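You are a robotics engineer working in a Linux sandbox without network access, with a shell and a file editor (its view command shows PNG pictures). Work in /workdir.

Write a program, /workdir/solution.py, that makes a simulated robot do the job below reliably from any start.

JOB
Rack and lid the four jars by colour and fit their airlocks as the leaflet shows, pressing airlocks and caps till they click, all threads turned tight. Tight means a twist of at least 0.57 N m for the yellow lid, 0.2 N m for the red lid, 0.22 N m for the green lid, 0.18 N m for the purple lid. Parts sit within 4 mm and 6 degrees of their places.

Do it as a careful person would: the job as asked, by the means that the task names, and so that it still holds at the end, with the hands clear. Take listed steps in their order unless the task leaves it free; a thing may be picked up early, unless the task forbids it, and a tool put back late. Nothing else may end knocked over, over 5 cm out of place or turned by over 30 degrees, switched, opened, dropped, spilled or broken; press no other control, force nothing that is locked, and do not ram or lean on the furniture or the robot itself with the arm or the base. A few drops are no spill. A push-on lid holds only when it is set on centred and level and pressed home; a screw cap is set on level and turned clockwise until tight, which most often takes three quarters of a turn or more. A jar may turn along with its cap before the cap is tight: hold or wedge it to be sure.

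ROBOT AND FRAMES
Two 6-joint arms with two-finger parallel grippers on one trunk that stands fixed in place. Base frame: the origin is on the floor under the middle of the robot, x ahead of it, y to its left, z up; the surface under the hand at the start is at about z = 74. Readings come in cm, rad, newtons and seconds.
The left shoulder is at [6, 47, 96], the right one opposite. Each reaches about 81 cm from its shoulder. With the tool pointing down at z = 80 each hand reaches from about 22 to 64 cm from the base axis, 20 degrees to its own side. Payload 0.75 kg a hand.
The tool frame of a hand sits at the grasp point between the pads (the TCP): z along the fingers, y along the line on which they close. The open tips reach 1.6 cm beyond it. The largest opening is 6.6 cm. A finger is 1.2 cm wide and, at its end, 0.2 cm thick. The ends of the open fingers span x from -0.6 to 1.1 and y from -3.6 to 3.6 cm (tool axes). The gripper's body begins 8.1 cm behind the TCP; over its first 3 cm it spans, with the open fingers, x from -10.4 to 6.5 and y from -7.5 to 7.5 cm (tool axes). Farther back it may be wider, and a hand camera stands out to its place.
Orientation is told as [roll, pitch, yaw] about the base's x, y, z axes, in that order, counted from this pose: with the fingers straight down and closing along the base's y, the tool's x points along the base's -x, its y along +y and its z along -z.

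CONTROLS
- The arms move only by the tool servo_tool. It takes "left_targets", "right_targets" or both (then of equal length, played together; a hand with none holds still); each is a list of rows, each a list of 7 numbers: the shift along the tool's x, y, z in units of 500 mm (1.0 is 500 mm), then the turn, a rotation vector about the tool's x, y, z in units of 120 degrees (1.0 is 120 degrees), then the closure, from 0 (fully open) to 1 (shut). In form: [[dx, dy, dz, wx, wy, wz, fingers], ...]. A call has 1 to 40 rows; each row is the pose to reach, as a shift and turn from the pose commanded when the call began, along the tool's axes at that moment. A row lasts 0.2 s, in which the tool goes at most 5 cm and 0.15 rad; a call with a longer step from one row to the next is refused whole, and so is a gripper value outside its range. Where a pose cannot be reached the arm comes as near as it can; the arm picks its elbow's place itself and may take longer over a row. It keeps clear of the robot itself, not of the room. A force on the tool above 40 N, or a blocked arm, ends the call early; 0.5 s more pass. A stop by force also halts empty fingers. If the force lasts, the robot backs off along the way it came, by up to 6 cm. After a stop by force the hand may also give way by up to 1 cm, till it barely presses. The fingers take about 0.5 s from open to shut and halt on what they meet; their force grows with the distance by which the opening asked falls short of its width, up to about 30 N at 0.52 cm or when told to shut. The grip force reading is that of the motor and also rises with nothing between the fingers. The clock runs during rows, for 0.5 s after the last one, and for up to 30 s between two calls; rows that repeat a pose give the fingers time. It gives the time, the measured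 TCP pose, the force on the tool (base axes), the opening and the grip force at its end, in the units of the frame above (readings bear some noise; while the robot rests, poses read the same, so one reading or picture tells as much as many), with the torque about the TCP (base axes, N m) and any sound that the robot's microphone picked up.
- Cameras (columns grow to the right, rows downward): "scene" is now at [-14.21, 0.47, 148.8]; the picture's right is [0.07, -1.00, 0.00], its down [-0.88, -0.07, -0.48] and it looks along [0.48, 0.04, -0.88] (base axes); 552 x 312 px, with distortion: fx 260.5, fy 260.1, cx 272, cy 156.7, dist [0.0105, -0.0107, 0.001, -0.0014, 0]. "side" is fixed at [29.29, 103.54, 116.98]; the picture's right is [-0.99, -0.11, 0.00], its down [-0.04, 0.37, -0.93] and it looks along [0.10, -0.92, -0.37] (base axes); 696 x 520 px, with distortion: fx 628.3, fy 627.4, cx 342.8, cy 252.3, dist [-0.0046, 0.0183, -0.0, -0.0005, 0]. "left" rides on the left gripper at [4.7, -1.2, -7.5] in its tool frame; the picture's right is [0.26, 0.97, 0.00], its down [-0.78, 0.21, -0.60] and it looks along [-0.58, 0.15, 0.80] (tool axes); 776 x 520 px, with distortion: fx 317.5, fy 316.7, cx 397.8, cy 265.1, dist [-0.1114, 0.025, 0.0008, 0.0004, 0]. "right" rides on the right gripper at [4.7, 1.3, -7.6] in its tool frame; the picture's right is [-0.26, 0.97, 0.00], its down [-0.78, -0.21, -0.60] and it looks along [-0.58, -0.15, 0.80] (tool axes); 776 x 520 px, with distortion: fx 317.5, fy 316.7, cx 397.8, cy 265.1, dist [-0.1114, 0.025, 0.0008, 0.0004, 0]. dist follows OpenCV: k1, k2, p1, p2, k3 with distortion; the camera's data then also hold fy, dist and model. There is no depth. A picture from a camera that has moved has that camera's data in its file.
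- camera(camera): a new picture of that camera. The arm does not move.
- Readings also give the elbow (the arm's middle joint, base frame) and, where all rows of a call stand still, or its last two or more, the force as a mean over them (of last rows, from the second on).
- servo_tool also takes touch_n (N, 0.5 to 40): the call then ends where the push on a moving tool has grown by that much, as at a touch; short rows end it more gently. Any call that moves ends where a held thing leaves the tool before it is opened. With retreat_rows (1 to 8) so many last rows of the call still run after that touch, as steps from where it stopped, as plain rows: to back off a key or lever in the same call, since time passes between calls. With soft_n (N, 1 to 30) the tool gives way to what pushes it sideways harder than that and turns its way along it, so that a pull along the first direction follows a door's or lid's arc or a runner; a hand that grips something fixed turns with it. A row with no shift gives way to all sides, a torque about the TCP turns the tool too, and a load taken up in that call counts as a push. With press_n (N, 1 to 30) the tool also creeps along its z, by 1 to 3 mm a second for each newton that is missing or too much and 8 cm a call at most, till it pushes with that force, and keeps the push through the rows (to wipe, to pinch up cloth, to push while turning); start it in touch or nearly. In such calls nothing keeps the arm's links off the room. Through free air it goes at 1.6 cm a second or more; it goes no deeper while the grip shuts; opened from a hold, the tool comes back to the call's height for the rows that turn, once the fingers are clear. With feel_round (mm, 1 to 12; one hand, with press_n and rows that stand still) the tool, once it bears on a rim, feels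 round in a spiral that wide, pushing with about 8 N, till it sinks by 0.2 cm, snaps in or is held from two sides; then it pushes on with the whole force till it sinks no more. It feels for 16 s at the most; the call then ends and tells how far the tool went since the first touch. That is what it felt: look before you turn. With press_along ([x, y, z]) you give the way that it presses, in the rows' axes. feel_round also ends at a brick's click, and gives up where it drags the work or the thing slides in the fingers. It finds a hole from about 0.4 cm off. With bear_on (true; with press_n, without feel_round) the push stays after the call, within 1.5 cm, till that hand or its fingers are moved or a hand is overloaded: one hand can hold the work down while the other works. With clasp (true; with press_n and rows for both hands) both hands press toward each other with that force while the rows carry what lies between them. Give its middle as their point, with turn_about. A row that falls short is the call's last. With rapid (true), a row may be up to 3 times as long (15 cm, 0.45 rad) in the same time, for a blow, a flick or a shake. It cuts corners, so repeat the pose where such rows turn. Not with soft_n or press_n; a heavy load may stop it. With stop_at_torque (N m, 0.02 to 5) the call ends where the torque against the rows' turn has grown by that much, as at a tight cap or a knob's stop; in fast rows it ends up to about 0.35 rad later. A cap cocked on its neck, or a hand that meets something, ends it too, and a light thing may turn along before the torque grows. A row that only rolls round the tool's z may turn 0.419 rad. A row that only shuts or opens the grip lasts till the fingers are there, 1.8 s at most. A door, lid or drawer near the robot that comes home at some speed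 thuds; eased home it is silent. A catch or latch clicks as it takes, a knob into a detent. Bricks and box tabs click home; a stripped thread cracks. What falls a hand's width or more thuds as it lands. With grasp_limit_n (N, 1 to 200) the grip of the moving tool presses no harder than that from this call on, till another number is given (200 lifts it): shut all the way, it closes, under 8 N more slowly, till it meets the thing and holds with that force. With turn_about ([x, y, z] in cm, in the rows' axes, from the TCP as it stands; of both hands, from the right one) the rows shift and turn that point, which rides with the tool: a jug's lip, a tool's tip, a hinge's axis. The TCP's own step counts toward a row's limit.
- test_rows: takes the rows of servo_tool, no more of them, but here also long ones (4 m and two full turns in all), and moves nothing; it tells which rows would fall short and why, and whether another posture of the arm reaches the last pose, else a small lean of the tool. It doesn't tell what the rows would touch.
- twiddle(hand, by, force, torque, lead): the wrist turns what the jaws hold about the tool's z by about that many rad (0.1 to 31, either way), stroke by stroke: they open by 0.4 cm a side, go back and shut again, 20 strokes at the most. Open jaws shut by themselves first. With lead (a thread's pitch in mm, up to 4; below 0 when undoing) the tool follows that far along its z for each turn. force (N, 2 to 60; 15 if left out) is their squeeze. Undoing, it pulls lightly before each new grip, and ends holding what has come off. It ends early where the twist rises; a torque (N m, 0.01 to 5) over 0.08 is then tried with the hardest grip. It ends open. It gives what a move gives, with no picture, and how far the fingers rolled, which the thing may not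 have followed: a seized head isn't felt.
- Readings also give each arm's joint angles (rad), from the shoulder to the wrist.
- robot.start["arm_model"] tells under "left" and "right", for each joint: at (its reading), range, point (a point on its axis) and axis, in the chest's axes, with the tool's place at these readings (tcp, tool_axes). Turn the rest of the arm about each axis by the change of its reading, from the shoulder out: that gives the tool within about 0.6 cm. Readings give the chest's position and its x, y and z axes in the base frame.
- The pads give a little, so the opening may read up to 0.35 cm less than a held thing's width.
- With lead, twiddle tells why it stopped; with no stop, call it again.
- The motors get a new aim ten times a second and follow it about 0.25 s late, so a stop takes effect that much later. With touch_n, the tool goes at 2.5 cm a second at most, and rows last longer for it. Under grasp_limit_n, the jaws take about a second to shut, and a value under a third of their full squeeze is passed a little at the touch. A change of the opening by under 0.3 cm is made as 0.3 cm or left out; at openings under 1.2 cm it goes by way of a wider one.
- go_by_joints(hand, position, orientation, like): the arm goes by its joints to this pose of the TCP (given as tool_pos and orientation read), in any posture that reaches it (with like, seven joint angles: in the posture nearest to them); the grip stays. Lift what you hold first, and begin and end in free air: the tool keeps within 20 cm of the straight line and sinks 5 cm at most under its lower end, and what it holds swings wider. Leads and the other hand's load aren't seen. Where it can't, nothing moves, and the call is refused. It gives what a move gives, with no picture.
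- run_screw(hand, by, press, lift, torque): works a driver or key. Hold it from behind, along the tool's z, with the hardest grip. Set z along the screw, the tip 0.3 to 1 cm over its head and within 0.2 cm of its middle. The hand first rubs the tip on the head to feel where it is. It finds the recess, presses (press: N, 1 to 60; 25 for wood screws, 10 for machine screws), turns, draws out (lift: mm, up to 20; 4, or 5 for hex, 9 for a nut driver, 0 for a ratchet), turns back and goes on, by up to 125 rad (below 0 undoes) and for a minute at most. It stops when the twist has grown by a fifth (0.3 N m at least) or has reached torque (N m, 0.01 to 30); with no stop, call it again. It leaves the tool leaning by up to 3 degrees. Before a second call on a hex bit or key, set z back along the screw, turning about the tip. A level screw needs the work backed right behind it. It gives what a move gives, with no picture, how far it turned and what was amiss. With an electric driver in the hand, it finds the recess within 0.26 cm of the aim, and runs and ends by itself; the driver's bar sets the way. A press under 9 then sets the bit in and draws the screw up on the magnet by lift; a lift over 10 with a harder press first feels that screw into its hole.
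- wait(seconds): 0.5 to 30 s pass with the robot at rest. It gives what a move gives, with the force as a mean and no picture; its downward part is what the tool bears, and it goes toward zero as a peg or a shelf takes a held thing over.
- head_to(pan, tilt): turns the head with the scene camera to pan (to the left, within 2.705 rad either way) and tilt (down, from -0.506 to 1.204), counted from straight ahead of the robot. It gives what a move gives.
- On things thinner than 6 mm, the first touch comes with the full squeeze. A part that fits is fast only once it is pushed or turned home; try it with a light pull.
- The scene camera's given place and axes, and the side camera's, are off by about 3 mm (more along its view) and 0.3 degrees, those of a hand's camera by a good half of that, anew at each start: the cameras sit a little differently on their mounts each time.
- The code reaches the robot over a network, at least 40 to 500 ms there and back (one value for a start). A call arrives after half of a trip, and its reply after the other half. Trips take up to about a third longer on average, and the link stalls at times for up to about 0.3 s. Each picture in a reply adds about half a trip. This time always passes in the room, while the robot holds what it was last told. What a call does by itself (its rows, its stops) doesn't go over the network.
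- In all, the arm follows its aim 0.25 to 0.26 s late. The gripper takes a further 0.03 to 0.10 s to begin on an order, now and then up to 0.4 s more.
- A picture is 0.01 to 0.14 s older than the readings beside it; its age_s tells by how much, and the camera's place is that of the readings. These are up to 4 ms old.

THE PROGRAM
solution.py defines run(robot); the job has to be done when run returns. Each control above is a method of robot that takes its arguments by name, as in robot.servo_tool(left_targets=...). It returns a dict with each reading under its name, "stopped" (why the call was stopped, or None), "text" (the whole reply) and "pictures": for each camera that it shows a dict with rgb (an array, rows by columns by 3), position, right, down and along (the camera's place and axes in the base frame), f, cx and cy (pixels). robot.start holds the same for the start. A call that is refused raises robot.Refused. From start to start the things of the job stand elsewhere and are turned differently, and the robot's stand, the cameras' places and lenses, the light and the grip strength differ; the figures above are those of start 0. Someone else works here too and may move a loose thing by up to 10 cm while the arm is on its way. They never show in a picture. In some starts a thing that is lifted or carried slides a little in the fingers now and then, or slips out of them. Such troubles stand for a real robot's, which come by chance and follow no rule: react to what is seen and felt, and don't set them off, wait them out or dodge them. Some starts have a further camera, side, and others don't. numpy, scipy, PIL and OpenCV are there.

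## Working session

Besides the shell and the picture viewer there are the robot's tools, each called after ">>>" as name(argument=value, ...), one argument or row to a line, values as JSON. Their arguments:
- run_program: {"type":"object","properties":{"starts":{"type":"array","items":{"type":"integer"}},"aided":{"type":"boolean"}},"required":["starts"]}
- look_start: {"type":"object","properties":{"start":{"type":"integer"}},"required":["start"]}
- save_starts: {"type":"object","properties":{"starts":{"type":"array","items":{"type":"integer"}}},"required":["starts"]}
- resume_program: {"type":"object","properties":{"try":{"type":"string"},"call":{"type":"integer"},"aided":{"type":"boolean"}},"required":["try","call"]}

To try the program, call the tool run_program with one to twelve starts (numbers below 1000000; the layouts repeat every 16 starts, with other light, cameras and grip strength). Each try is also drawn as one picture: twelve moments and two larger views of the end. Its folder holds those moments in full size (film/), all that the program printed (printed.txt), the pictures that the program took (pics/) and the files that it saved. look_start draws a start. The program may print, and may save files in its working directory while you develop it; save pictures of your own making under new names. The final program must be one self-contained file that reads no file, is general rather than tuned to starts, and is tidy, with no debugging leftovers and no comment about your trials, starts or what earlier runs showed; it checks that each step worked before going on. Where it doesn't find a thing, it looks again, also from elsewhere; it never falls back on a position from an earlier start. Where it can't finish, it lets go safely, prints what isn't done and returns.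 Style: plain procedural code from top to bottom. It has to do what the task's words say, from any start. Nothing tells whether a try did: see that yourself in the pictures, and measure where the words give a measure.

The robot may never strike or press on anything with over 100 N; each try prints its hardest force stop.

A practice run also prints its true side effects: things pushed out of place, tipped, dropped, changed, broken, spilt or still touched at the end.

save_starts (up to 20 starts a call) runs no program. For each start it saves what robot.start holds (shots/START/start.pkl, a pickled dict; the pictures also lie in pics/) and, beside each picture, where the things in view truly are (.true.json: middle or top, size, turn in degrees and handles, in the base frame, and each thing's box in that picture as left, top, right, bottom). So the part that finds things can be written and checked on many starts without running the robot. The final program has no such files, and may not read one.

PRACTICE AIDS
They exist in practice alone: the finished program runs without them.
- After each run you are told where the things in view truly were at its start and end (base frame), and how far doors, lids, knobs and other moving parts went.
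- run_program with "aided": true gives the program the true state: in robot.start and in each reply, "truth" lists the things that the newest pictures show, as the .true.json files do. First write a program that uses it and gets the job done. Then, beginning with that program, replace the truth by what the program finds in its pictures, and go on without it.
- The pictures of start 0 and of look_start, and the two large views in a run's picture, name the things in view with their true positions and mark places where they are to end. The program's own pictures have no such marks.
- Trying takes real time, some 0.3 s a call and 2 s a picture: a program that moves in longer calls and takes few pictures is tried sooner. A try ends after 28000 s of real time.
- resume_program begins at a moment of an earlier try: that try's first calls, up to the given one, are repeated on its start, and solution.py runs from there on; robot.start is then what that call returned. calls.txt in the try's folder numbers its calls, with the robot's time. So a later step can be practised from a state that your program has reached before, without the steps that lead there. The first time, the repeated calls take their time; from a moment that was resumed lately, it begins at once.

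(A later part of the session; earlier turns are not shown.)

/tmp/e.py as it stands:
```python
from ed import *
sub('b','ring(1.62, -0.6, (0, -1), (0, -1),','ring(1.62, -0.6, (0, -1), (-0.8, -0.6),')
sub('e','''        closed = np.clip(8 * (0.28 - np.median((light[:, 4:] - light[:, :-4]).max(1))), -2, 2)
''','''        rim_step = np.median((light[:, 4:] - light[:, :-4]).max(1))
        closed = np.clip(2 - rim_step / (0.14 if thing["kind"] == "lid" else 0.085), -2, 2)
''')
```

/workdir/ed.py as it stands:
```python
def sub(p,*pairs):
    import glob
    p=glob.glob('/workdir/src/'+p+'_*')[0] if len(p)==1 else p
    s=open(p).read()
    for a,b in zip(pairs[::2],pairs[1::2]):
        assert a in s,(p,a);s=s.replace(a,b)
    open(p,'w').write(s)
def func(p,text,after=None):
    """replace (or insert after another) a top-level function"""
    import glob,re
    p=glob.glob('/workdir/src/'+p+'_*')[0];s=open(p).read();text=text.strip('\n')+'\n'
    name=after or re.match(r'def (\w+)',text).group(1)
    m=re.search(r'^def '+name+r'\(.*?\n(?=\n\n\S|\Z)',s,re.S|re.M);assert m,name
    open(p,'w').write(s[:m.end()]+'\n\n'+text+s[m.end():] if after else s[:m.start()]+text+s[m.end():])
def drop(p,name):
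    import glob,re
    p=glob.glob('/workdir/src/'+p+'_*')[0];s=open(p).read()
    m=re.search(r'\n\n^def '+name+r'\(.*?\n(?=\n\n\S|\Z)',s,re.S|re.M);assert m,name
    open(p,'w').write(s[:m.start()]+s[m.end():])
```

>>> run_program(
  starts=[604,605,606,607,608,609,610,611,612,613,614,615],
  aided=false,
)

```text
start 604: the program ran to its end; ended at 1675 s after 922 calls; force stops 0; side effects: none; picture: runs/031_start604/film.png
truly, at the start (base frame, cm): jar rack middle [44.7, 1.3, 75.8], turned -93.0 degrees; yellow banded jar middle [53.4, 27.2, 80.5], turned -90.0 degrees; blue float middle [40.2, -27.4, 76.7], turned 115.0 degrees; red banded jar middle [55.3, 43.3, 80.5], turned -22.0 degrees; blue float middle [59.9, -31.0, 75.1], turned 96.0 degrees; green banded jar middle [41.8, 55.1, 76.8], turned 2.0 degrees; blue float middle [44.2, -32.2, 76.7], turned 66.0 degrees; purple banded jar middle [53.4, 35.0, 80.5], turned -90.0 degrees; blue float middle [30.5, -34.4, 75.7], turned -141.0 degrees; yellow lid middle [35.8, 35.0, 75.9], turned -90.0 degrees; clear airlock middle [53.1, -22.3, 79.8], turned -90.0 degrees; white dust cap middle [39.1, -22.3, 75.6], turned -90.0 degrees; red lid middle [43.1, 32.9, 75.9], turned 113.0 degrees; clear airlock middle [53.1, -28.1, 79.8], turned -90.0 degrees; white dust cap middle [33.0, -26.5, 75.6], turned -163.0 degrees; green lid middle [35.8, 27.2, 75.9], turned -90.0 degrees
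truly, at the end (base frame, cm): jar rack middle [44.5, 1.4, 75.8], turned -93.0 degrees; yellow banded jar middle [45.7, 14.9, 80.5], turned -116.0 degrees; blue float middle [45.3, 5.8, 90.2], turned -158.0 degrees; red banded jar middle [45.3, 5.9, 80.5], turned -129.0 degrees; blue float middle [44.2, -12.2, 90.2], turned 143.0 degrees; green banded jar middle [44.8, -3.1, 80.5], turned -43.0 degrees; blue float middle [45.6, 14.8, 90.2], turned 19.0 degrees; purple banded jar middle [44.3, -12.1, 80.5], turned -109.0 degrees; blue float middle [44.9, -3.0, 90.2], turned 163.0 degrees; yellow lid middle [45.7, 14.9, 85.7], turned -165.0 degrees; clear airlock middle [45.7, 14.9, 88.7], turned -123.0 degrees; white dust cap middle [45.3, 5.9, 92.9], turned -137.0 degrees; red lid middle [45.3, 5.9, 85.7], turned -85.0 degrees; clear airlock middle [45.3, 5.9, 88.7], turned -108.0 degrees; white dust cap middle [44.3, -12.1, 92.9], turned -76.0 degrees; green lid middle [44.8, -3.1, 85.7], turned -34.0 degrees

start 605: the program ran to its end; ended at 1645 s after 919 calls; force stops 0; side effects: none; picture: runs/031_start605/film.png
truly, at the start (base frame, cm): jar rack middle [48.6, 2.5, 75.8], turned -90.0 degrees; yellow banded jar middle [52.8, 27.3, 80.5], turned -90.0 degrees; blue float middle [41.6, -28.3, 76.7], turned 90.0 degrees; red banded jar middle [52.1, 46.3, 80.5], turned 103.0 degrees; blue float middle [32.4, -34.9, 76.7], turned 85.0 degrees; green banded jar middle [43.8, 45.9, 80.5], turned -86.0 degrees; blue float middle [45.1, -33.9, 76.7], turned -90.0 degrees; purple banded jar middle [52.8, 35.1, 80.5], turned -90.0 degrees; blue float middle [46.8, -40.8, 76.7], turned 25.0 degrees; yellow lid middle [34.1, 38.0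, 75.9], turned 62.0 degrees; clear airlock middle [53.1, -22.3, 79.8], turned -90.0 degrees; white dust cap middle [39.1, -22.3, 75.6], turned -90.0 degrees; red lid middle [44.0, 29.9, 75.9], turned 140.0 degrees; clear airlock middle [53.1, -28.1, 79.8], turned -90.0 degrees; white dust cap middle [34.6, -28.1, 75.6], turned -90.0 degrees; green lid middle [33.2, 27.2, 75.9], turned 84.0 degrees
truly, at the end (base frame, cm): jar rack middle [48.3, 2.4, 75.8], turned -90.0 degrees; yellow banded jar middle [49.0, 15.9, 80.5], turned -114.0 degrees; blue float middle [49.0, 6.7, 90.2], turned 60.0 degrees; red banded jar middle [49.1, 6.9, 80.5], turned -17.0 degrees; blue float middle [48.7, -11.2, 90.2], turned -166.0 degrees; green banded jar middle [49.0, -2.2, 80.5], turned -175.0 degrees; blue float middle [49.1, 16.1, 90.2], turned 44.0 degrees; purple banded jar middle [48.9, -11.0, 80.5], turned -105.0 degrees; blue float middle [49.2, -2.3, 90.2], turned 10.0 degrees; yellow lid middle [49.0, 15.9, 85.7], turned -12.0 degrees; clear airlock middle [49.0, 15.9, 88.7], turned -122.0 degrees; white dust cap middle [49.0, -2.2, 92.9], turned -133.0 degrees; red lid middle [49.1, 6.9, 85.7], turned -81.0 degrees; clear airlock middle [49.1, 6.9, 88.7], turned -104.0 degrees; white dust cap middle [48.9, -11.0, 92.9], turned -150.0 degrees; green lid middle [49.0, -2.2, 85.7], turned 73.0 degrees

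start 606: the program ran to its end; ended at 1675 s after 941 calls; force stops 0; side effects: none; picture: runs/031_start606/film.png
truly, at the start (base frame, cm): jar rack middle [49.6, -3.0, 75.8], turned -90.0 degrees; yellow banded jar middle [53.4, 22.2, 80.5], turned -90.0 degrees; blue float middle [32.7, -26.1, 76.7], turned -83.0 degrees; red banded jar middle [57.3, 40.7, 80.5], turned -123.0 degrees; blue float middle [45.1, -33.1, 76.7], turned -90.0 degrees; green banded jar middle [42.0, 41.0, 80.5], turned 136.0 degrees; blue float middle [44.3, -40.1, 76.7], turned -75.0 degrees; purple banded jar middle [66.3, 25.7, 76.8], turned 94.0 degrees; blue float middle [53.8, -50.9, 75.1], turned 177.0 degrees; yellow lid middle [35.8, 30.0, 75.9], turned -90.0 degrees; clear airlock middle [53.1, -27.3, 79.8], turned -90.0 degrees; white dust cap middle [39.1, -27.3, 75.6], turned -90.0 degrees; red lid middle [45.1, 26.0, 75.9], turned -80.0 degrees; clear airlock middle [53.1, -33.1, 79.8], turned -90.0 degrees; white dust cap middle [37.3, -33.1, 75.6], turned -171.0 degrees; green lid middle [35.8, 22.2, 75.9], turned -90.0 degrees
truly, at the end (base frame, cm): jar rack middle [49.5, -2.9, 75.8], turned -90.0 degrees; yellow banded jar middle [50.2, 10.6, 80.5], turned -128.0 degrees; blue float middle [50.0, -7.7, 90.2], turned -148.0 degrees; red banded jar middle [50.3, 1.5, 80.5], turned -73.0 degrees; blue float middle [50.3, 10.8, 90.2], turned -120.0 degrees; green banded jar middle [50.1, -7.5, 80.5], turned 138.0 degrees; blue float middle [50.4, 1.5, 90.2], turned -90.0 degrees; purple banded jar middle [50.0, -16.3, 80.5], turned 126.0 degrees; blue float middle [49.9, -16.5, 90.2], turned -150.0 degrees; yellow lid middle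 [50.2, 10.6, 85.7], turned 50.0 degrees; clear airlock middle [50.2, 10.6, 88.7], turned 0.0 degrees; white dust cap middle [50.2, 10.6, 92.9], turned 163.0 degrees; red lid middle [50.3, 1.5, 85.7], turned -164.0 degrees; clear airlock middle [50.3, 1.5, 88.7], turned -90.0 degrees; white dust cap middle [50.3, 1.5, 92.9], turned -65.0 degrees; green lid middle [50.1, -7.5, 85.7], turned -133.0 degrees

start 607: the program ran to its end; ended at 1741 s after 1017 calls; force stops 0; side effects: none; picture: runs/031_start607/film.png
truly, at the start (base frame, cm): jar rack middle [45.8, 7.4, 75.8], turned -101.0 degrees; yellow banded jar middle [53.3, 33.9, 80.5], turned -87.0 degrees; blue float middle [47.0, -18.4, 76.7], turned -58.0 degrees; red banded jar middle [59.5, 48.8, 79.5], turned 1.0 degrees; blue float middle [29.9, -18.4, 75.1], turned -88.0 degrees; green banded jar middle [43.7, 49.0, 80.5], turned -87.0 degrees; blue float middle [39.4, -24.4, 76.7], turned 92.0 degrees; purple banded jar middle [52.9, 41.7, 80.5], turned -87.0 degrees; blue float middle [55.9, -33.0, 76.7], turned 179.0 degrees; yellow lid middle [35.3, 40.7, 75.9], turned -87.0 degrees; clear airlock middle [53.1, -17.3, 79.8], turned -90.0 degrees; white dust cap middle [41.3, -15.5, 75.6], turned 169.0 degrees; red lid middle [44.5, 33.4, 75.9], turned -87.0 degrees; clear airlock middle [53.1, -23.1, 79.8], turned -90.0 degrees; white dust cap middle [34.6, -23.1, 75.6], turned -90.0 degrees; green lid middle [35.7, 32.9, 75.9], turned -87.0 degrees
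truly, at the end (base frame, cm): jar rack middle [45.3, 7.7, 75.8], turned -102.0 degrees; yellow banded jar middle [48.7, 20.9, 80.5], turned -170.0 degrees; blue float middle [46.7, 12.0, 90.2], turned -108.0 degrees; red banded jar middle [46.7, 12.0, 80.5], turned -55.0 degrees; blue float middle [43.1, -5.7, 90.2], turned 177.0 degrees; green banded jar middle [44.8, 3.3, 80.5], turned -54.0 degrees; blue float middle [48.7, 20.8, 90.2], turned -56.0 degrees; purple banded jar middle [42.8, -5.7, 80.5], turned -26.0 degrees; blue float middle [44.9, 3.2, 90.2], turned -136.0 degrees; yellow lid middle [48.7, 20.9, 85.7], turned -99.0 degrees; clear airlock middle [46.7, 12.0, 88.7], turned -118.0 degrees; white dust cap middle [42.8, -5.7, 92.9], turned 113.0 degrees; red lid middle [46.7, 12.0, 85.7], turned -114.0 degrees; clear airlock middle [48.7, 20.9, 88.7], turned -59.0 degrees; white dust cap middle [44.8, 3.3, 92.9], turned -164.0 degrees; green lid middle [44.8, 3.3, 85.7], turned -37.0 degrees

start 608: the program ran to its end; ended at 1624 s after 898 calls; force stops 0; side effects: none; picture: runs/031_start608/film.png
truly, at the start (base frame, cm): jar rack middle [41.4, 13.1, 75.8], turned -85.0 degrees; yellow banded jar middle [48.4, 37.2, 80.5], turned -90.0 degrees; blue float middle [42.7, -20.2, 76.7], turned 79.0 degrees; red banded jar middle [49.5, 55.4, 80.5], turned -96.0 degrees; blue float middle [37.7, -18.7, 76.7], turned -24.0 degrees; green banded jar middle [39.6, 52.8, 80.5], turned -90.0 degrees; blue float middle [27.3, -10.5, 76.7], turned 173.0 degrees; purple banded jar middle [48.4, 45.0, 80.5], turned -90.0 degrees; blue float middle [42.5, -29.2, 76.7], turned -116.0 degrees; yellow lid middle [30.8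, 45.0, 75.9], turned -90.0 degrees; clear airlock middle [48.1, -12.3, 79.8], turned -90.0 degrees; white dust cap middle [34.1, -12.3, 75.6], turned -90.0 degrees; red lid middle [39.6, 37.2, 75.9], turned -90.0 degrees; clear airlock middle [61.0, -22.1, 75.6], turned 172.0 degrees; white dust cap middle [29.6, -18.1, 75.6], turned -90.0 degrees; green lid middle [30.8, 37.2, 75.9], turned -90.0 degrees
truly, at the end (base frame, cm): jar rack middle [40.9, 13.2, 75.8], turned -85.0 degrees; yellow banded jar middle [40.1, 26.6, 80.5], turned -158.0 degrees; blue float middle [41.0, 17.8, 90.2], turned -178.0 degrees; red banded jar middle [41.0, 17.8, 80.5], turned -152.0 degrees; blue float middle [41.9, 9.0, 90.2], turned -69.0 degrees; green banded jar middle [41.8, 8.9, 80.5], turned -117.0 degrees; blue float middle [39.9, 26.8, 90.2], turned -128.0 degrees; purple banded jar middle [42.8, -0.3, 80.5], turned -44.0 degrees; blue float middle [42.8, -0.1, 90.2], turned -128.0 degrees; yellow lid middle [40.1, 26.6, 85.7], turned -10.0 degrees; clear airlock middle [40.1, 26.6, 88.7], turned -102.0 degrees; white dust cap middle [41.0, 17.8, 92.9], turned -28.0 degrees; red lid middle [41.0, 17.8, 85.7], turned -175.0 degrees; clear airlock middle [42.8, -0.3, 88.7], turned -147.0 degrees; white dust cap middle [40.1, 26.6, 92.9], turned -71.0 degrees; green lid middle [41.8, 8.9, 85.7], turned -157.0 degrees

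start 609: the program ran to its end; ended at 1905 s after 1005 calls; force stops 0; side effects: none; picture: runs/031_start609/film.png
truly, at the start (base frame, cm): jar rack middle [49.1, 3.3, 75.8], turned -91.0 degrees; yellow banded jar middle [53.4, 27.2, 80.5], turned -90.0 degrees; blue float middle [43.1, -28.5, 76.7], turned -56.0 degrees; red banded jar middle [52.2, 46.3, 80.5], turned 17.0 degrees; blue float middle [38.8, -26.6, 76.7], turned 90.0 degrees; green banded jar middle [43.5, 44.1, 80.5], turned -107.0 degrees; blue float middle [46.9, -35.7, 76.7], turned -72.0 degrees; purple banded jar middle [65.8, 37.5, 76.7], turned -92.0 degrees; blue float middle [42.7, -39.2, 76.7], turned -23.0 degrees; yellow lid middle [41.2, 35.5, 75.9], turned -25.0 degrees; clear airlock middle [53.1, -22.3, 79.8], turned -90.0 degrees; white dust cap middle [39.7, -20.6, 75.6], turned 127.0 degrees; red lid middle [44.6, 27.2, 75.9], turned -90.0 degrees; clear airlock middle [53.1, -28.1, 79.8], turned -90.0 degrees; white dust cap middle [31.1, -28.7, 75.4], turned -160.0 degrees; green lid middle [35.8, 27.2, 75.9], turned -90.0 degrees
truly, at the end (base frame, cm): jar rack middle [48.8, 3.3, 75.8], turned -91.0 degrees; yellow banded jar middle [49.5, 16.6, 80.5], turned -117.0 degrees; blue float middle [49.6, 16.8, 90.2], turned 78.0 degrees; red banded jar middle [49.3, 7.9, 80.5], turned -9.0 degrees; blue float middle [49.4, -1.1, 90.2], turned 43.0 degrees; green banded jar middle [49.3, -1.2, 80.5], turned 173.0 degrees; blue float middle [49.4, 8.2, 90.2], turned 37.0 degrees; purple banded jar middle [49.2, -10.1, 80.5], turned 53.0 degrees; blue float middle [49.0, -10.2, 90.2], turned 106.0 degrees; yellow lid middle [49.5, 16.6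, 85.7], turned 51.0 degrees; clear airlock middle [49.5, 16.6, 88.7], turned 6.0 degrees; white dust cap middle [49.3, -1.2, 92.9], turned 81.0 degrees; red lid middle [49.3, 7.9, 85.7], turned -88.0 degrees; clear airlock middle [49.3, 7.9, 88.7], turned -90.0 degrees; white dust cap middle [49.5, 16.6, 92.9], turned 74.0 degrees; green lid middle [49.3, -1.2, 85.7], turned -88.0 degrees

start 610: the program ran to its end; ended at 1876 s after 907 calls; force stops 0; side effects: none; picture: runs/031_start610/film.png
truly, at the start (base frame, cm): jar rack middle [50.4, 6.6, 75.8], turned -96.0 degrees; yellow banded jar middle [57.9, 33.9, 80.5], turned -87.0 degrees; blue float middle [53.2, -22.6, 76.7], turned -91.0 degrees; red banded jar middle [62.5, 56.0, 79.5], turned 50.0 degrees; blue float middle [46.3, -21.9, 76.7], turned 114.0 degrees; green banded jar middle [48.1, 48.9, 80.5], turned -87.0 degrees; blue float middle [38.8, -28.6, 76.7], turned 44.0 degrees; purple banded jar middle [59.9, 44.1, 80.5], turned -26.0 degrees; blue float middle [56.4, -39.0, 75.7], turned 124.0 degrees; yellow lid middle [39.0, 42.9, 75.9], turned 20.0 degrees; clear airlock middle [58.1, -17.3, 79.8], turned -90.0 degrees; white dust cap middle [44.1, -17.3, 75.6], turned -90.0 degrees; red lid middle [49.1, 33.3, 75.9], turned -87.0 degrees; clear airlock middle [62.3, -23.5, 76.6], turned 176.0 degrees; white dust cap middle [39.6, -23.1, 75.6], turned -90.0 degrees; green lid middle [40.3, 32.8, 75.9], turned -87.0 degrees
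truly, at the end (base frame, cm): jar rack middle [49.9, 6.7, 75.8], turned -97.0 degrees; yellow banded jar middle [52.0, 20.1, 80.5], turned -103.0 degrees; blue float middle [51.0, 11.1, 90.2], turned -14.0 degrees; red banded jar middle [51.1, 11.1, 80.5], turned 11.0 degrees; blue float middle [51.9, 20.0, 90.2], turned 82.0 degrees; green banded jar middle [49.8, 2.3, 80.5], turned -80.0 degrees; blue float middle [48.8, -6.6, 90.2], turned 141.0 degrees; purple banded jar middle [48.7, -6.6, 80.5], turned -92.0 degrees; blue float middle [49.7, 2.2, 90.2], turned 116.0 degrees; yellow lid middle [52.0, 20.1, 85.7], turned 15.0 degrees; clear airlock middle [51.1, 11.1, 88.7], turned -23.0 degrees; white dust cap middle [48.7, -6.6, 92.9], turned 10.0 degrees; red lid middle [51.1, 11.1, 85.7], turned 118.0 degrees; clear airlock middle [49.8, 2.3, 88.7], turned -174.0 degrees; white dust cap middle [49.8, 2.3, 92.9], turned 55.0 degrees; green lid middle [49.8, 2.3, 85.7], turned 14.0 degrees

start 611: the program ran to its end; ended at 1669 s after 876 calls; force stops 0; side effects: none; picture: runs/031_start611/film.png
truly, at the start (base frame, cm): jar rack middle [47.4, 2.8, 75.8], turned -87.0 degrees; yellow banded jar middle [53.0, 27.4, 80.5], turned -92.0 degrees; blue float middle [48.6, -34.9, 76.7], turned -92.0 degrees; red banded jar middle [61.4, 44.9, 79.5], turned 164.0 degrees; blue float middle [39.0, -27.5, 76.7], turned 158.0 degrees; green banded jar middle [43.8, 44.1, 80.5], turned -140.0 degrees; blue float middle [46.8, -24.1, 76.7], turned 39.0 degrees; purple banded jar middle [53.3, 35.2, 80.5], turned -92.0 degrees; blue float middle [52.5, -45.1, 75.1], turned -179.0 degrees; yellow lid middle [34.2, 35.6, 75.9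], turned -101.0 degrees; clear airlock middle [53.1, -22.3, 79.8], turned -90.0 degrees; white dust cap middle [39.1, -22.3, 75.6], turned -90.0 degrees; red lid middle [44.0, 33.1, 75.9], turned 70.0 degrees; clear airlock middle [53.1, -28.1, 79.8], turned -90.0 degrees; white dust cap middle [30.9, -25.4, 75.3], turned 47.0 degrees; green lid middle [35.4, 28.0, 75.9], turned -92.0 degrees
truly, at the end (base frame, cm): jar rack middle [47.3, 2.7, 75.8], turned -87.0 degrees; yellow banded jar middle [47.2, 16.3, 80.5], turned -129.0 degrees; blue float middle [47.9, -2.0, 90.2], turned 166.0 degrees; red banded jar middle [47.7, 7.2, 80.5], turned 107.0 degrees; blue float middle [47.8, 7.2, 90.2], turned -110.0 degrees; green banded jar middle [48.1, -1.8, 80.5], turned 165.0 degrees; blue float middle [46.9, 16.4, 90.2], turned -16.0 degrees; purple banded jar middle [48.5, -10.7, 80.5], turned -67.0 degrees; blue float middle [48.5, -10.8, 90.2], turned 3.0 degrees; yellow lid middle [47.2, 16.3, 85.7], turned -171.0 degrees; clear airlock middle [47.2, 16.3, 88.7], turned 14.0 degrees; white dust cap middle [48.1, -1.8, 92.9], turned -133.0 degrees; red lid middle [47.7, 7.2, 85.7], turned -151.0 degrees; clear airlock middle [48.1, -1.8, 88.7], turned -14.0 degrees; white dust cap middle [47.7, 7.2, 92.9], turned -72.0 degrees; green lid middle [48.1, -1.8, 85.7], turned -42.0 degrees

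start 612: the program ran to its end; ended at 1581 s after 906 calls; force stops 1, the hardest at 40 N; side effects: none; picture: runs/031_start612/film.png
truly, at the start (base frame, cm): jar rack middle [48.0, 3.2, 75.8], turned -85.0 degrees; yellow banded jar middle [52.8, 27.4, 80.5], turned -90.0 degrees; blue float middle [45.1, -22.3, 76.7], turned -90.0 degrees; red banded jar middle [60.2, 44.3, 79.7], turned 80.0 degrees; blue float middle [47.8, -29.8, 76.7], turned -169.0 degrees; green banded jar middle [44.0, 43.0, 80.5], turned -90.0 degrees; blue float middle [40.9, -27.8, 76.7], turned -24.0 degrees; purple banded jar middle [52.8, 35.2, 80.5], turned -90.0 degrees; blue float middle [48.0, -39.1, 76.7], turned 178.0 degrees; yellow lid middle [35.2, 35.2, 75.9], turned -90.0 degrees; clear airlock middle [53.1, -22.3, 79.8], turned -90.0 degrees; white dust cap middle [39.1, -22.3, 75.6], turned -90.0 degrees; red lid middle [43.3, 33.4, 75.9], turned 93.0 degrees; clear airlock middle [66.2, -29.8, 75.6], turned 179.0 degrees; white dust cap middle [34.6, -28.1, 75.6], turned -90.0 degrees; green lid middle [35.2, 27.4, 75.9], turned -90.0 degrees
truly, at the end (base frame, cm): jar rack middle [47.6, 3.0, 75.8], turned -85.0 degrees; yellow banded jar middle [46.9, 16.4, 80.5], turned -127.0 degrees; blue float middle [47.9, 7.5, 90.2], turned -116.0 degrees; red banded jar middle [47.8, 7.4, 80.5], turned 10.0 degrees; blue float middle [47.1, 16.5, 90.2], turned -13.0 degrees; green banded jar middle [48.5, -1.4, 80.5], turned -113.0 degrees; blue float middle [48.4, -1.4, 90.2], turned -48.0 degrees; purple banded jar middle [49.2, -10.4, 80.5], turned -71.0 degrees; blue float middle [49.2, -10.4, 90.2], turned -39.0 degrees; yellow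 lid middle [46.9, 16.4, 85.7], turned -157.0 degrees; clear airlock middle [46.9, 16.4, 88.7], turned -10.0 degrees; white dust cap middle [46.9, 16.4, 92.9], turned -130.0 degrees; red lid middle [47.8, 7.4, 85.7], turned -51.0 degrees; clear airlock middle [49.2, -10.4, 88.7], turned -30.0 degrees; white dust cap middle [48.5, -1.4, 92.9], turned -130.0 degrees; green lid middle [48.5, -1.4, 85.7], turned -24.0 degrees

start 613: the program ran to its end; ended at 1736 s after 906 calls; force stops 0; side effects: none; picture: runs/031_start613/film.png
truly, at the start (base frame, cm): jar rack middle [48.1, 17.1, 75.8], turned -89.0 degrees; yellow banded jar middle [53.4, 42.2, 80.5], turned -90.0 degrees; blue float middle [48.7, -19.1, 76.7], turned 38.0 degrees; red banded jar middle [61.3, 62.4, 79.5], turned -82.0 degrees; blue float middle [47.0, -5.6, 76.7], turned 136.0 degrees; green banded jar middle [41.7, 70.5, 76.7], turned 179.0 degrees; blue float middle [40.3, -13.8, 76.7], turned -130.0 degrees; purple banded jar middle [53.7, 52.0, 80.5], turned 22.0 degrees; blue float middle [45.1, -24.7, 76.7], turned -90.0 degrees; yellow lid middle [32.5, 50.6, 75.9], turned 165.0 degrees; clear airlock middle [53.1, -7.3, 79.8], turned -90.0 degrees; white dust cap middle [39.1, -7.3, 75.6], turned -90.0 degrees; red lid middle [43.5, 43.2, 75.9], turned -8.0 degrees; clear airlock middle [53.1, -13.1, 79.8], turned -90.0 degrees; white dust cap middle [32.5, -13.1, 75.6], turned -61.0 degrees; green lid middle [35.8, 42.2, 75.9], turned -90.0 degrees
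truly, at the end (base frame, cm): jar rack middle [47.4, 17.4, 75.8], turned -88.0 degrees; yellow banded jar middle [47.5, 30.8, 80.5], turned -173.0 degrees; blue float middle [48.2, 12.9, 90.2], turned 120.0 degrees; red banded jar middle [47.8, 22.0, 80.5], turned 169.0 degrees; blue float middle [47.6, 30.6, 90.2], turned 150.0 degrees; green banded jar middle [48.0, 12.8, 80.5], turned 51.0 degrees; blue float middle [47.9, 21.7, 90.2], turned -160.0 degrees; purple banded jar middle [48.2, 4.0, 80.5], turned 51.0 degrees; blue float middle [48.3, 4.0, 90.2], turned -119.0 degrees; yellow lid middle [47.5, 30.8, 85.7], turned -86.0 degrees; clear airlock middle [47.5, 30.8, 88.7], turned -107.0 degrees; white dust cap middle [47.5, 30.8, 92.9], turned -78.0 degrees; red lid middle [47.8, 22.0, 85.7], turned -18.0 degrees; clear airlock middle [47.8, 22.0, 88.7], turned -16.0 degrees; white dust cap middle [47.8, 22.0, 92.9], turned -61.0 degrees; green lid middle [48.0, 12.8, 85.7], turned -102.0 degrees

start 614: the program ran to its end; ended at 1637 s after 899 calls; force stops 0; side effects: none; picture: runs/031_start614/film.png
truly, at the start (base frame, cm): jar rack middle [45.9, -2.5, 75.8], turned -89.0 degrees; yellow banded jar middle [53.4, 22.2, 80.5], turned -90.0 degrees; blue float middle [45.7, -26.0, 76.7], turned 67.0 degrees; red banded jar middle [52.8, 40.6, 80.5], turned 173.0 degrees; blue float middle [29.7, -36.4, 75.1], turned -91.0 degrees; green banded jar middle [44.6, 37.8, 80.5], turned -90.0 degrees; blue float middle [36.6, -34.0, 76.7], turned 176.0 degrees; purple banded jar middle [53.4, 30.0, 80.5], turned -90.0 degrees; blue float middle [45.5, -41.5, 76.7], turned -60.0 degrees; yellow lid middle [32.5, 30.5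, 75.9], turned -53.0 degrees; clear airlock middle [53.1, -27.3, 79.8], turned -90.0 degrees; white dust cap middle [39.1, -27.3, 75.6], turned -90.0 degrees; red lid middle [44.6, 22.2, 75.9], turned -90.0 degrees; clear airlock middle [53.1, -33.1, 79.8], turned -90.0 degrees; white dust cap middle [31.8, -29.7, 75.6], turned 7.0 degrees; green lid middle [35.8, 22.2, 75.9], turned -90.0 degrees
truly, at the end (base frame, cm): jar rack middle [45.7, -2.5, 75.8], turned -88.0 degrees; yellow banded jar middle [46.1, 11.1, 80.5], turned -130.0 degrees; blue float middle [46.3, 10.9, 90.2], turned -67.0 degrees; red banded jar middle [46.2, 2.0, 80.5], turned -125.0 degrees; blue float middle [46.9, -16.2, 90.2], turned 61.0 degrees; green banded jar middle [46.4, -7.0, 80.5], turned -176.0 degrees; blue float middle [46.5, -6.9, 90.2], turned -60.0 degrees; purple banded jar middle [46.8, -15.9, 80.5], turned -177.0 degrees; blue float middle [46.4, 2.2, 90.2], turned -74.0 degrees; yellow lid middle [46.1, 11.1, 85.7], turned 84.0 degrees; clear airlock middle [46.1, 11.1, 88.7], turned 1.0 degrees; white dust cap middle [46.8, -15.9, 92.9], turned 122.0 degrees; red lid middle [46.2, 2.0, 85.7], turned -11.0 degrees; clear airlock middle [46.2, 2.0, 88.7], turned -88.0 degrees; white dust cap middle [46.4, -7.0, 92.9], turned 116.0 degrees; green lid middle [46.4, -7.0, 85.7], turned -131.0 degrees

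start 615: the program ran to its end; ended at 2262 s after 1074 calls; force stops 1, the hardest at 40 N; side effects: none; picture: runs/031_start615/film.png
truly, at the start (base frame, cm): jar rack middle [48.7, 2.8, 75.8], turned -91.0 degrees; yellow banded jar middle [53.4, 27.2, 80.5], turned -90.0 degrees; blue float middle [45.1, -22.3, 76.7], turned -90.0 degrees; red banded jar middle [66.8, 40.7, 76.8], turned 89.0 degrees; blue float middle [59.3, -31.3, 75.1], turned -90.0 degrees; green banded jar middle [44.6, 42.8, 80.5], turned -90.0 degrees; blue float middle [44.8, -28.4, 76.7], turned -8.0 degrees; purple banded jar middle [53.4, 35.0, 80.5], turned -90.0 degrees; blue float middle [39.4, -42.5, 76.7], turned -44.0 degrees; yellow lid middle [35.8, 35.0, 75.9], turned -90.0 degrees; clear airlock middle [53.1, -22.3, 79.8], turned -90.0 degrees; white dust cap middle [37.2, -23.5, 75.6], turned -61.0 degrees; red lid middle [44.6, 27.2, 75.9], turned -90.0 degrees; clear airlock middle [53.1, -28.1, 79.8], turned -90.0 degrees; white dust cap middle [32.3, -30.7, 75.6], turned 61.0 degrees; green lid middle [35.8, 27.2, 75.9], turned -90.0 degrees
truly, at the end (base frame, cm): jar rack middle [48.6, 2.8, 75.8], turned -91.0 degrees; yellow banded jar middle [49.2, 16.3, 80.5], turned -115.0 degrees; blue float middle [49.0, 16.2, 90.2], turned -154.0 degrees; red banded jar middle [49.2, 7.2, 80.5], turned -136.0 degrees; blue float middle [49.0, -10.8, 90.2], turned -15.0 degrees; green banded jar middle [49.1, -1.7, 80.5], turned 53.0 degrees; blue float middle [49.3, 7.2, 90.2], turned -38.0 degrees; purple banded jar middle [49.0, -10.7, 80.5], turned -73.0 degrees; blue float middle [49.3, -1.9, 90.2], turned -60.0 degrees; yellow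 lid middle [49.2, 16.3, 85.7], turned 1.0 degrees; clear airlock middle [49.2, 16.3, 88.7], turned -1.0 degrees; white dust cap middle [49.2, 16.3, 92.9], turned -139.0 degrees; red lid middle [49.2, 7.2, 85.7], turned -78.0 degrees; clear airlock middle [49.1, -1.7, 88.7], turned -18.0 degrees; white dust cap middle [49.1, -1.7, 92.9], turned 164.0 degrees; green lid middle [49.1, -1.7, 85.7], turned 24.0 degrees
```

```bash
cd /workdir; for d in runs/031_start*; do echo "$d: printed=[$(cat $d/printed.txt | head -3)] head_to=$(grep -c head_to $d/calls.txt)"; done; ls runs/031_start615; head -5 runs/031_start615/calls.txt; cat e.py; ./e.py 31
```

```text
runs/031_start604: printed=[] head_to=2
runs/031_start605: printed=[] head_to=2
runs/031_start606: printed=[] head_to=2
runs/031_start607: printed=[] head_to=2
runs/031_start608: printed=[] head_to=2
runs/031_start609: printed=[] head_to=3
runs/031_start610: printed=[] head_to=2
runs/031_start611: printed=[] head_to=1
runs/031_start612: printed=[] head_to=2
runs/031_start613: printed=[] head_to=2
runs/031_start614: printed=[] head_to=2
runs/031_start615: printed=[] head_to=5
calls.txt
film
film.png
pics
printed.txt
solution.py
1 4.8 s servo_tool
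2 7.4 s servo_tool
3 8.9 s head_to
4 9.3 s camera
5 15.1 s servo_tool
#!/usr/bin/env python3
"""last hand picture of each try of a run, and the last film frame"""
import sys,glob,cv2,numpy as np,os
ims=[]
for d in sorted(glob.glob(f'runs/{int(sys.argv[1]):03d}_start*')):
    im=cv2.imread(sorted(glob.glob(d+'/film/*.png'))[-1]);h=cv2.cvtColor(im,cv2.COLOR_BGR2HSV)
    m=cv2.GaussianBlur(np.float32((abs(h[...,0].astype(int)-60)<18)&(h[...,1]>110)&(h[...,2]>50)),(0,0),4);y,x=np.unravel_index(m.argmax(),m.shape)
    a=cv2.warpAffine(im,np.float32([[2.7,0,215-2.7*x],[0,2.7,125-2.7*y]]),(340,230),flags=cv2.INTER_CUBIC);cv2.putText(a,d.split('start')[1],(2,16),0,.6,(255,0,0),2);ims.append(a)
while len(ims)%4: ims.append(ims[0]*0)
cv2.imwrite('v/a.png',np.vstack([np.hstack(ims[i:i+4]) for i in range(0,len(ims),4)]))
```

View /workdir/v/a.png

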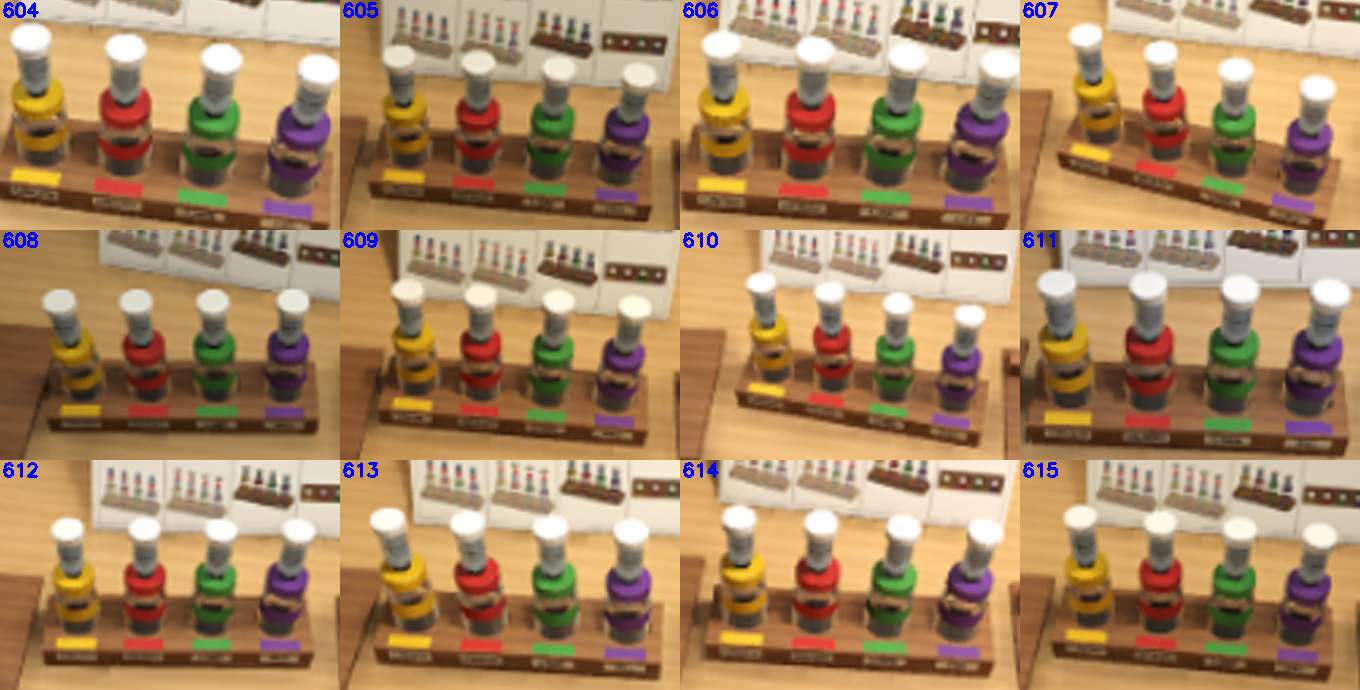

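```bash
cd /workdir && for d in runs/031_start*; do echo "$d: $(grep head_to $d/calls.txt | cut -d' ' -f1 | tr '\n' ' ')"; done; cat m.py; ls runs/031_start615/pics | wc -l; ls runs/031_start615/pics | head -8; cut -d' ' -f4- runs/031_start61[25]/calls.txt | sort | uniq -c; cat runs/031_start615/pics/$(ls runs/031_start615/pics | grep json | sed -n 5p) | head -c 600
```

```text
runs/031_start604: 3 73 
runs/031_start605: 3 27 
runs/031_start606: 3 27 
runs/031_start607: 3 27 
runs/031_start608: 3 27 
runs/031_start609: 3 27 493 
runs/031_start610: 3 27 
runs/031_start611: 3 
runs/031_start612: 3 27 
runs/031_start613: 3 27 
runs/031_start614: 3 27 
runs/031_start615: 3 27 447 463 517 
#!/usr/bin/env python3
"""montage of pics of a clean run: m.py RUN START from to [cols] [width]"""
import sys,glob,cv2,numpy as np,os
run,s,a,b=map(int,sys.argv[1:5]);cols=int(sys.argv[5]) if len(sys.argv)>5 else 3;w=int(sys.argv[6]) if len(sys.argv)>6 else 440
ims=[]
for f in sorted(glob.glob(f'runs/{run:03d}_start{s}/pics/*.png'),key=lambda f:int(os.path.basename(f).split('_')[0])):
    n=int(os.path.basename(f).split('_')[0])
    if a<=n<=b:
        im=cv2.imread(f)
        if 'scene' not in f: im=im[::-1,::-1]
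        im=cv2.resize(im,(w,w*520//776),interpolation=cv2.INTER_AREA);cv2.putText(im,os.path.basename(f)[:-4],(2,14),0,.5,(0,255,255),2);ims.append(im)
while len(ims)%cols: ims.append(ims[0]*0)
cv2.imwrite('v/a.png',np.vstack([np.hstack(ims[i:i+cols]) for i in range(0,len(ims),cols)]))
634
000_left.json
000_left.png
000_right.json
000_right.png
000_scene.json
000_scene.png
000_side.json
000_side.png
    574 camera
      7 head_to
   1399 servo_tool
{"position": [-13.78, 0.7, 149.26], "right": [0.1009, -0.9949, 0.0], "down": [-0.838, -0.085, -0.539], "along": [0.5362, 0.0544, -0.8423], "f": 228.4, "cx": 272.0, "cy": 156.7, "fy": 228.1, "dist": [0.0105, -0.0107, 0.001, -0.0014, 0], "model": "radial", "age_s": 0.032}
```

```bash
cd /workdir && ls runs/031_start615/pics | grep scene.png | tr '\n' ' '; ls runs/031_start609/pics | grep scene.png | tr '\n' ' '; ./m.py 31 615 428 535 6 260; cp v/a.png v/b.png; ./m.py 31 609 470 505 4 340
```

```text
000_scene.png 005_scene.png 037_scene.png 501_scene.png 517_scene.png 573_scene.png 000_scene.png 005_scene.png 036_scene.png 547_scene.png 
```

View /workdir/v/b.png

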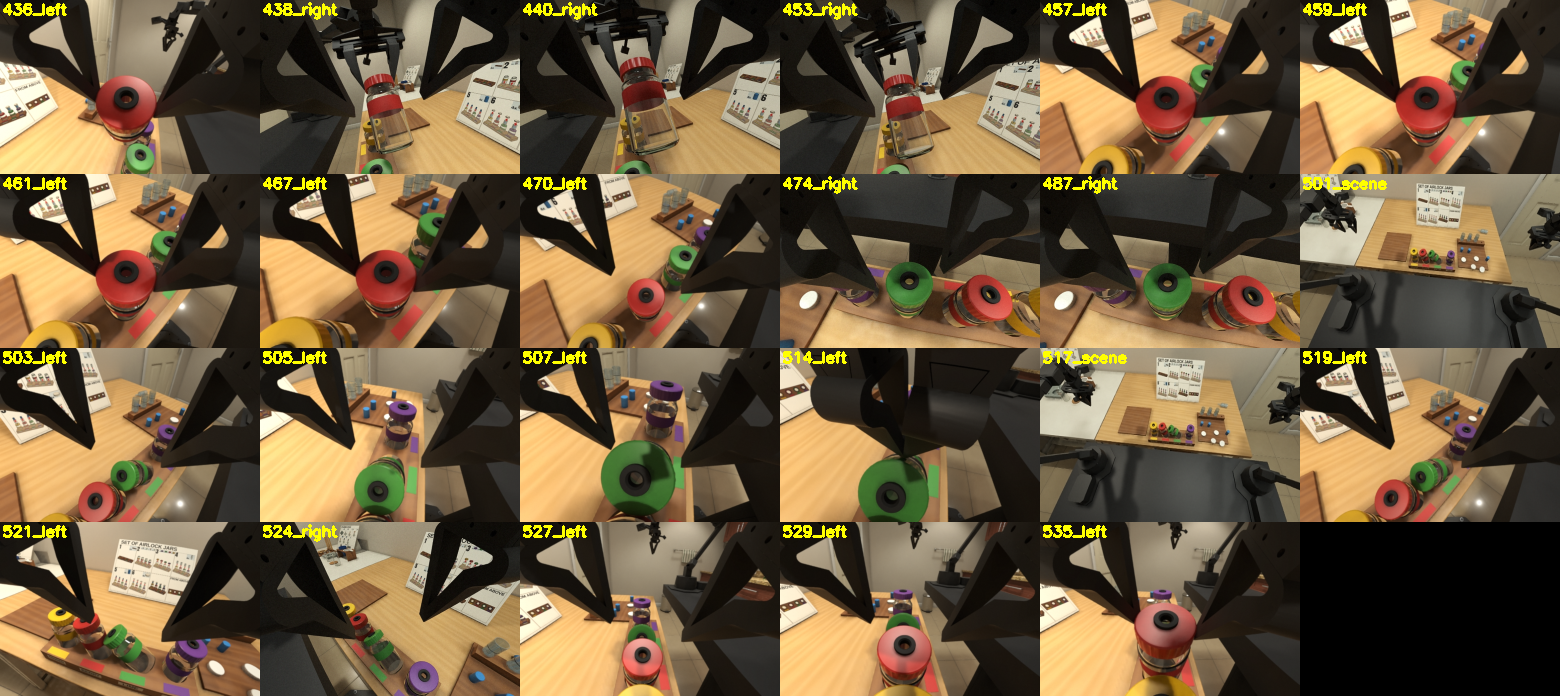

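View /workdir/v/a.png

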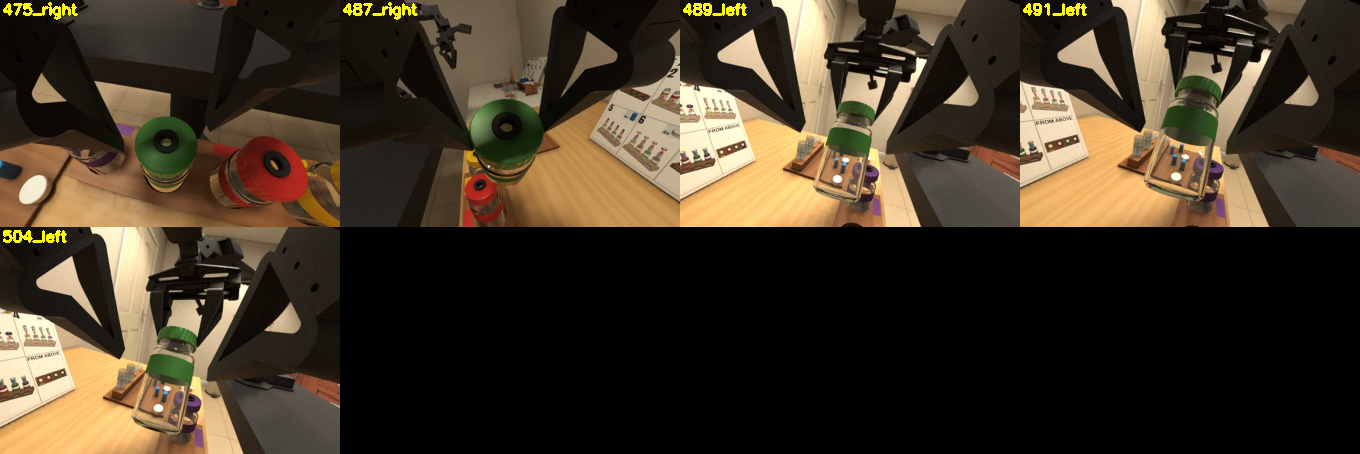

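```bash
cd /workdir && ./m.py 31 615 535 680 7 220; cp v/a.png v/b.png; ./m.py 31 609 518 600 6 250; cp v/a.png v/c.png; ls runs/031_start604/pics | grep scene.png | tr '\n' ' '; ./m.py 31 604 55 110 6 250
```

```text
000_scene.png 005_scene.png 094_scene.png 
```

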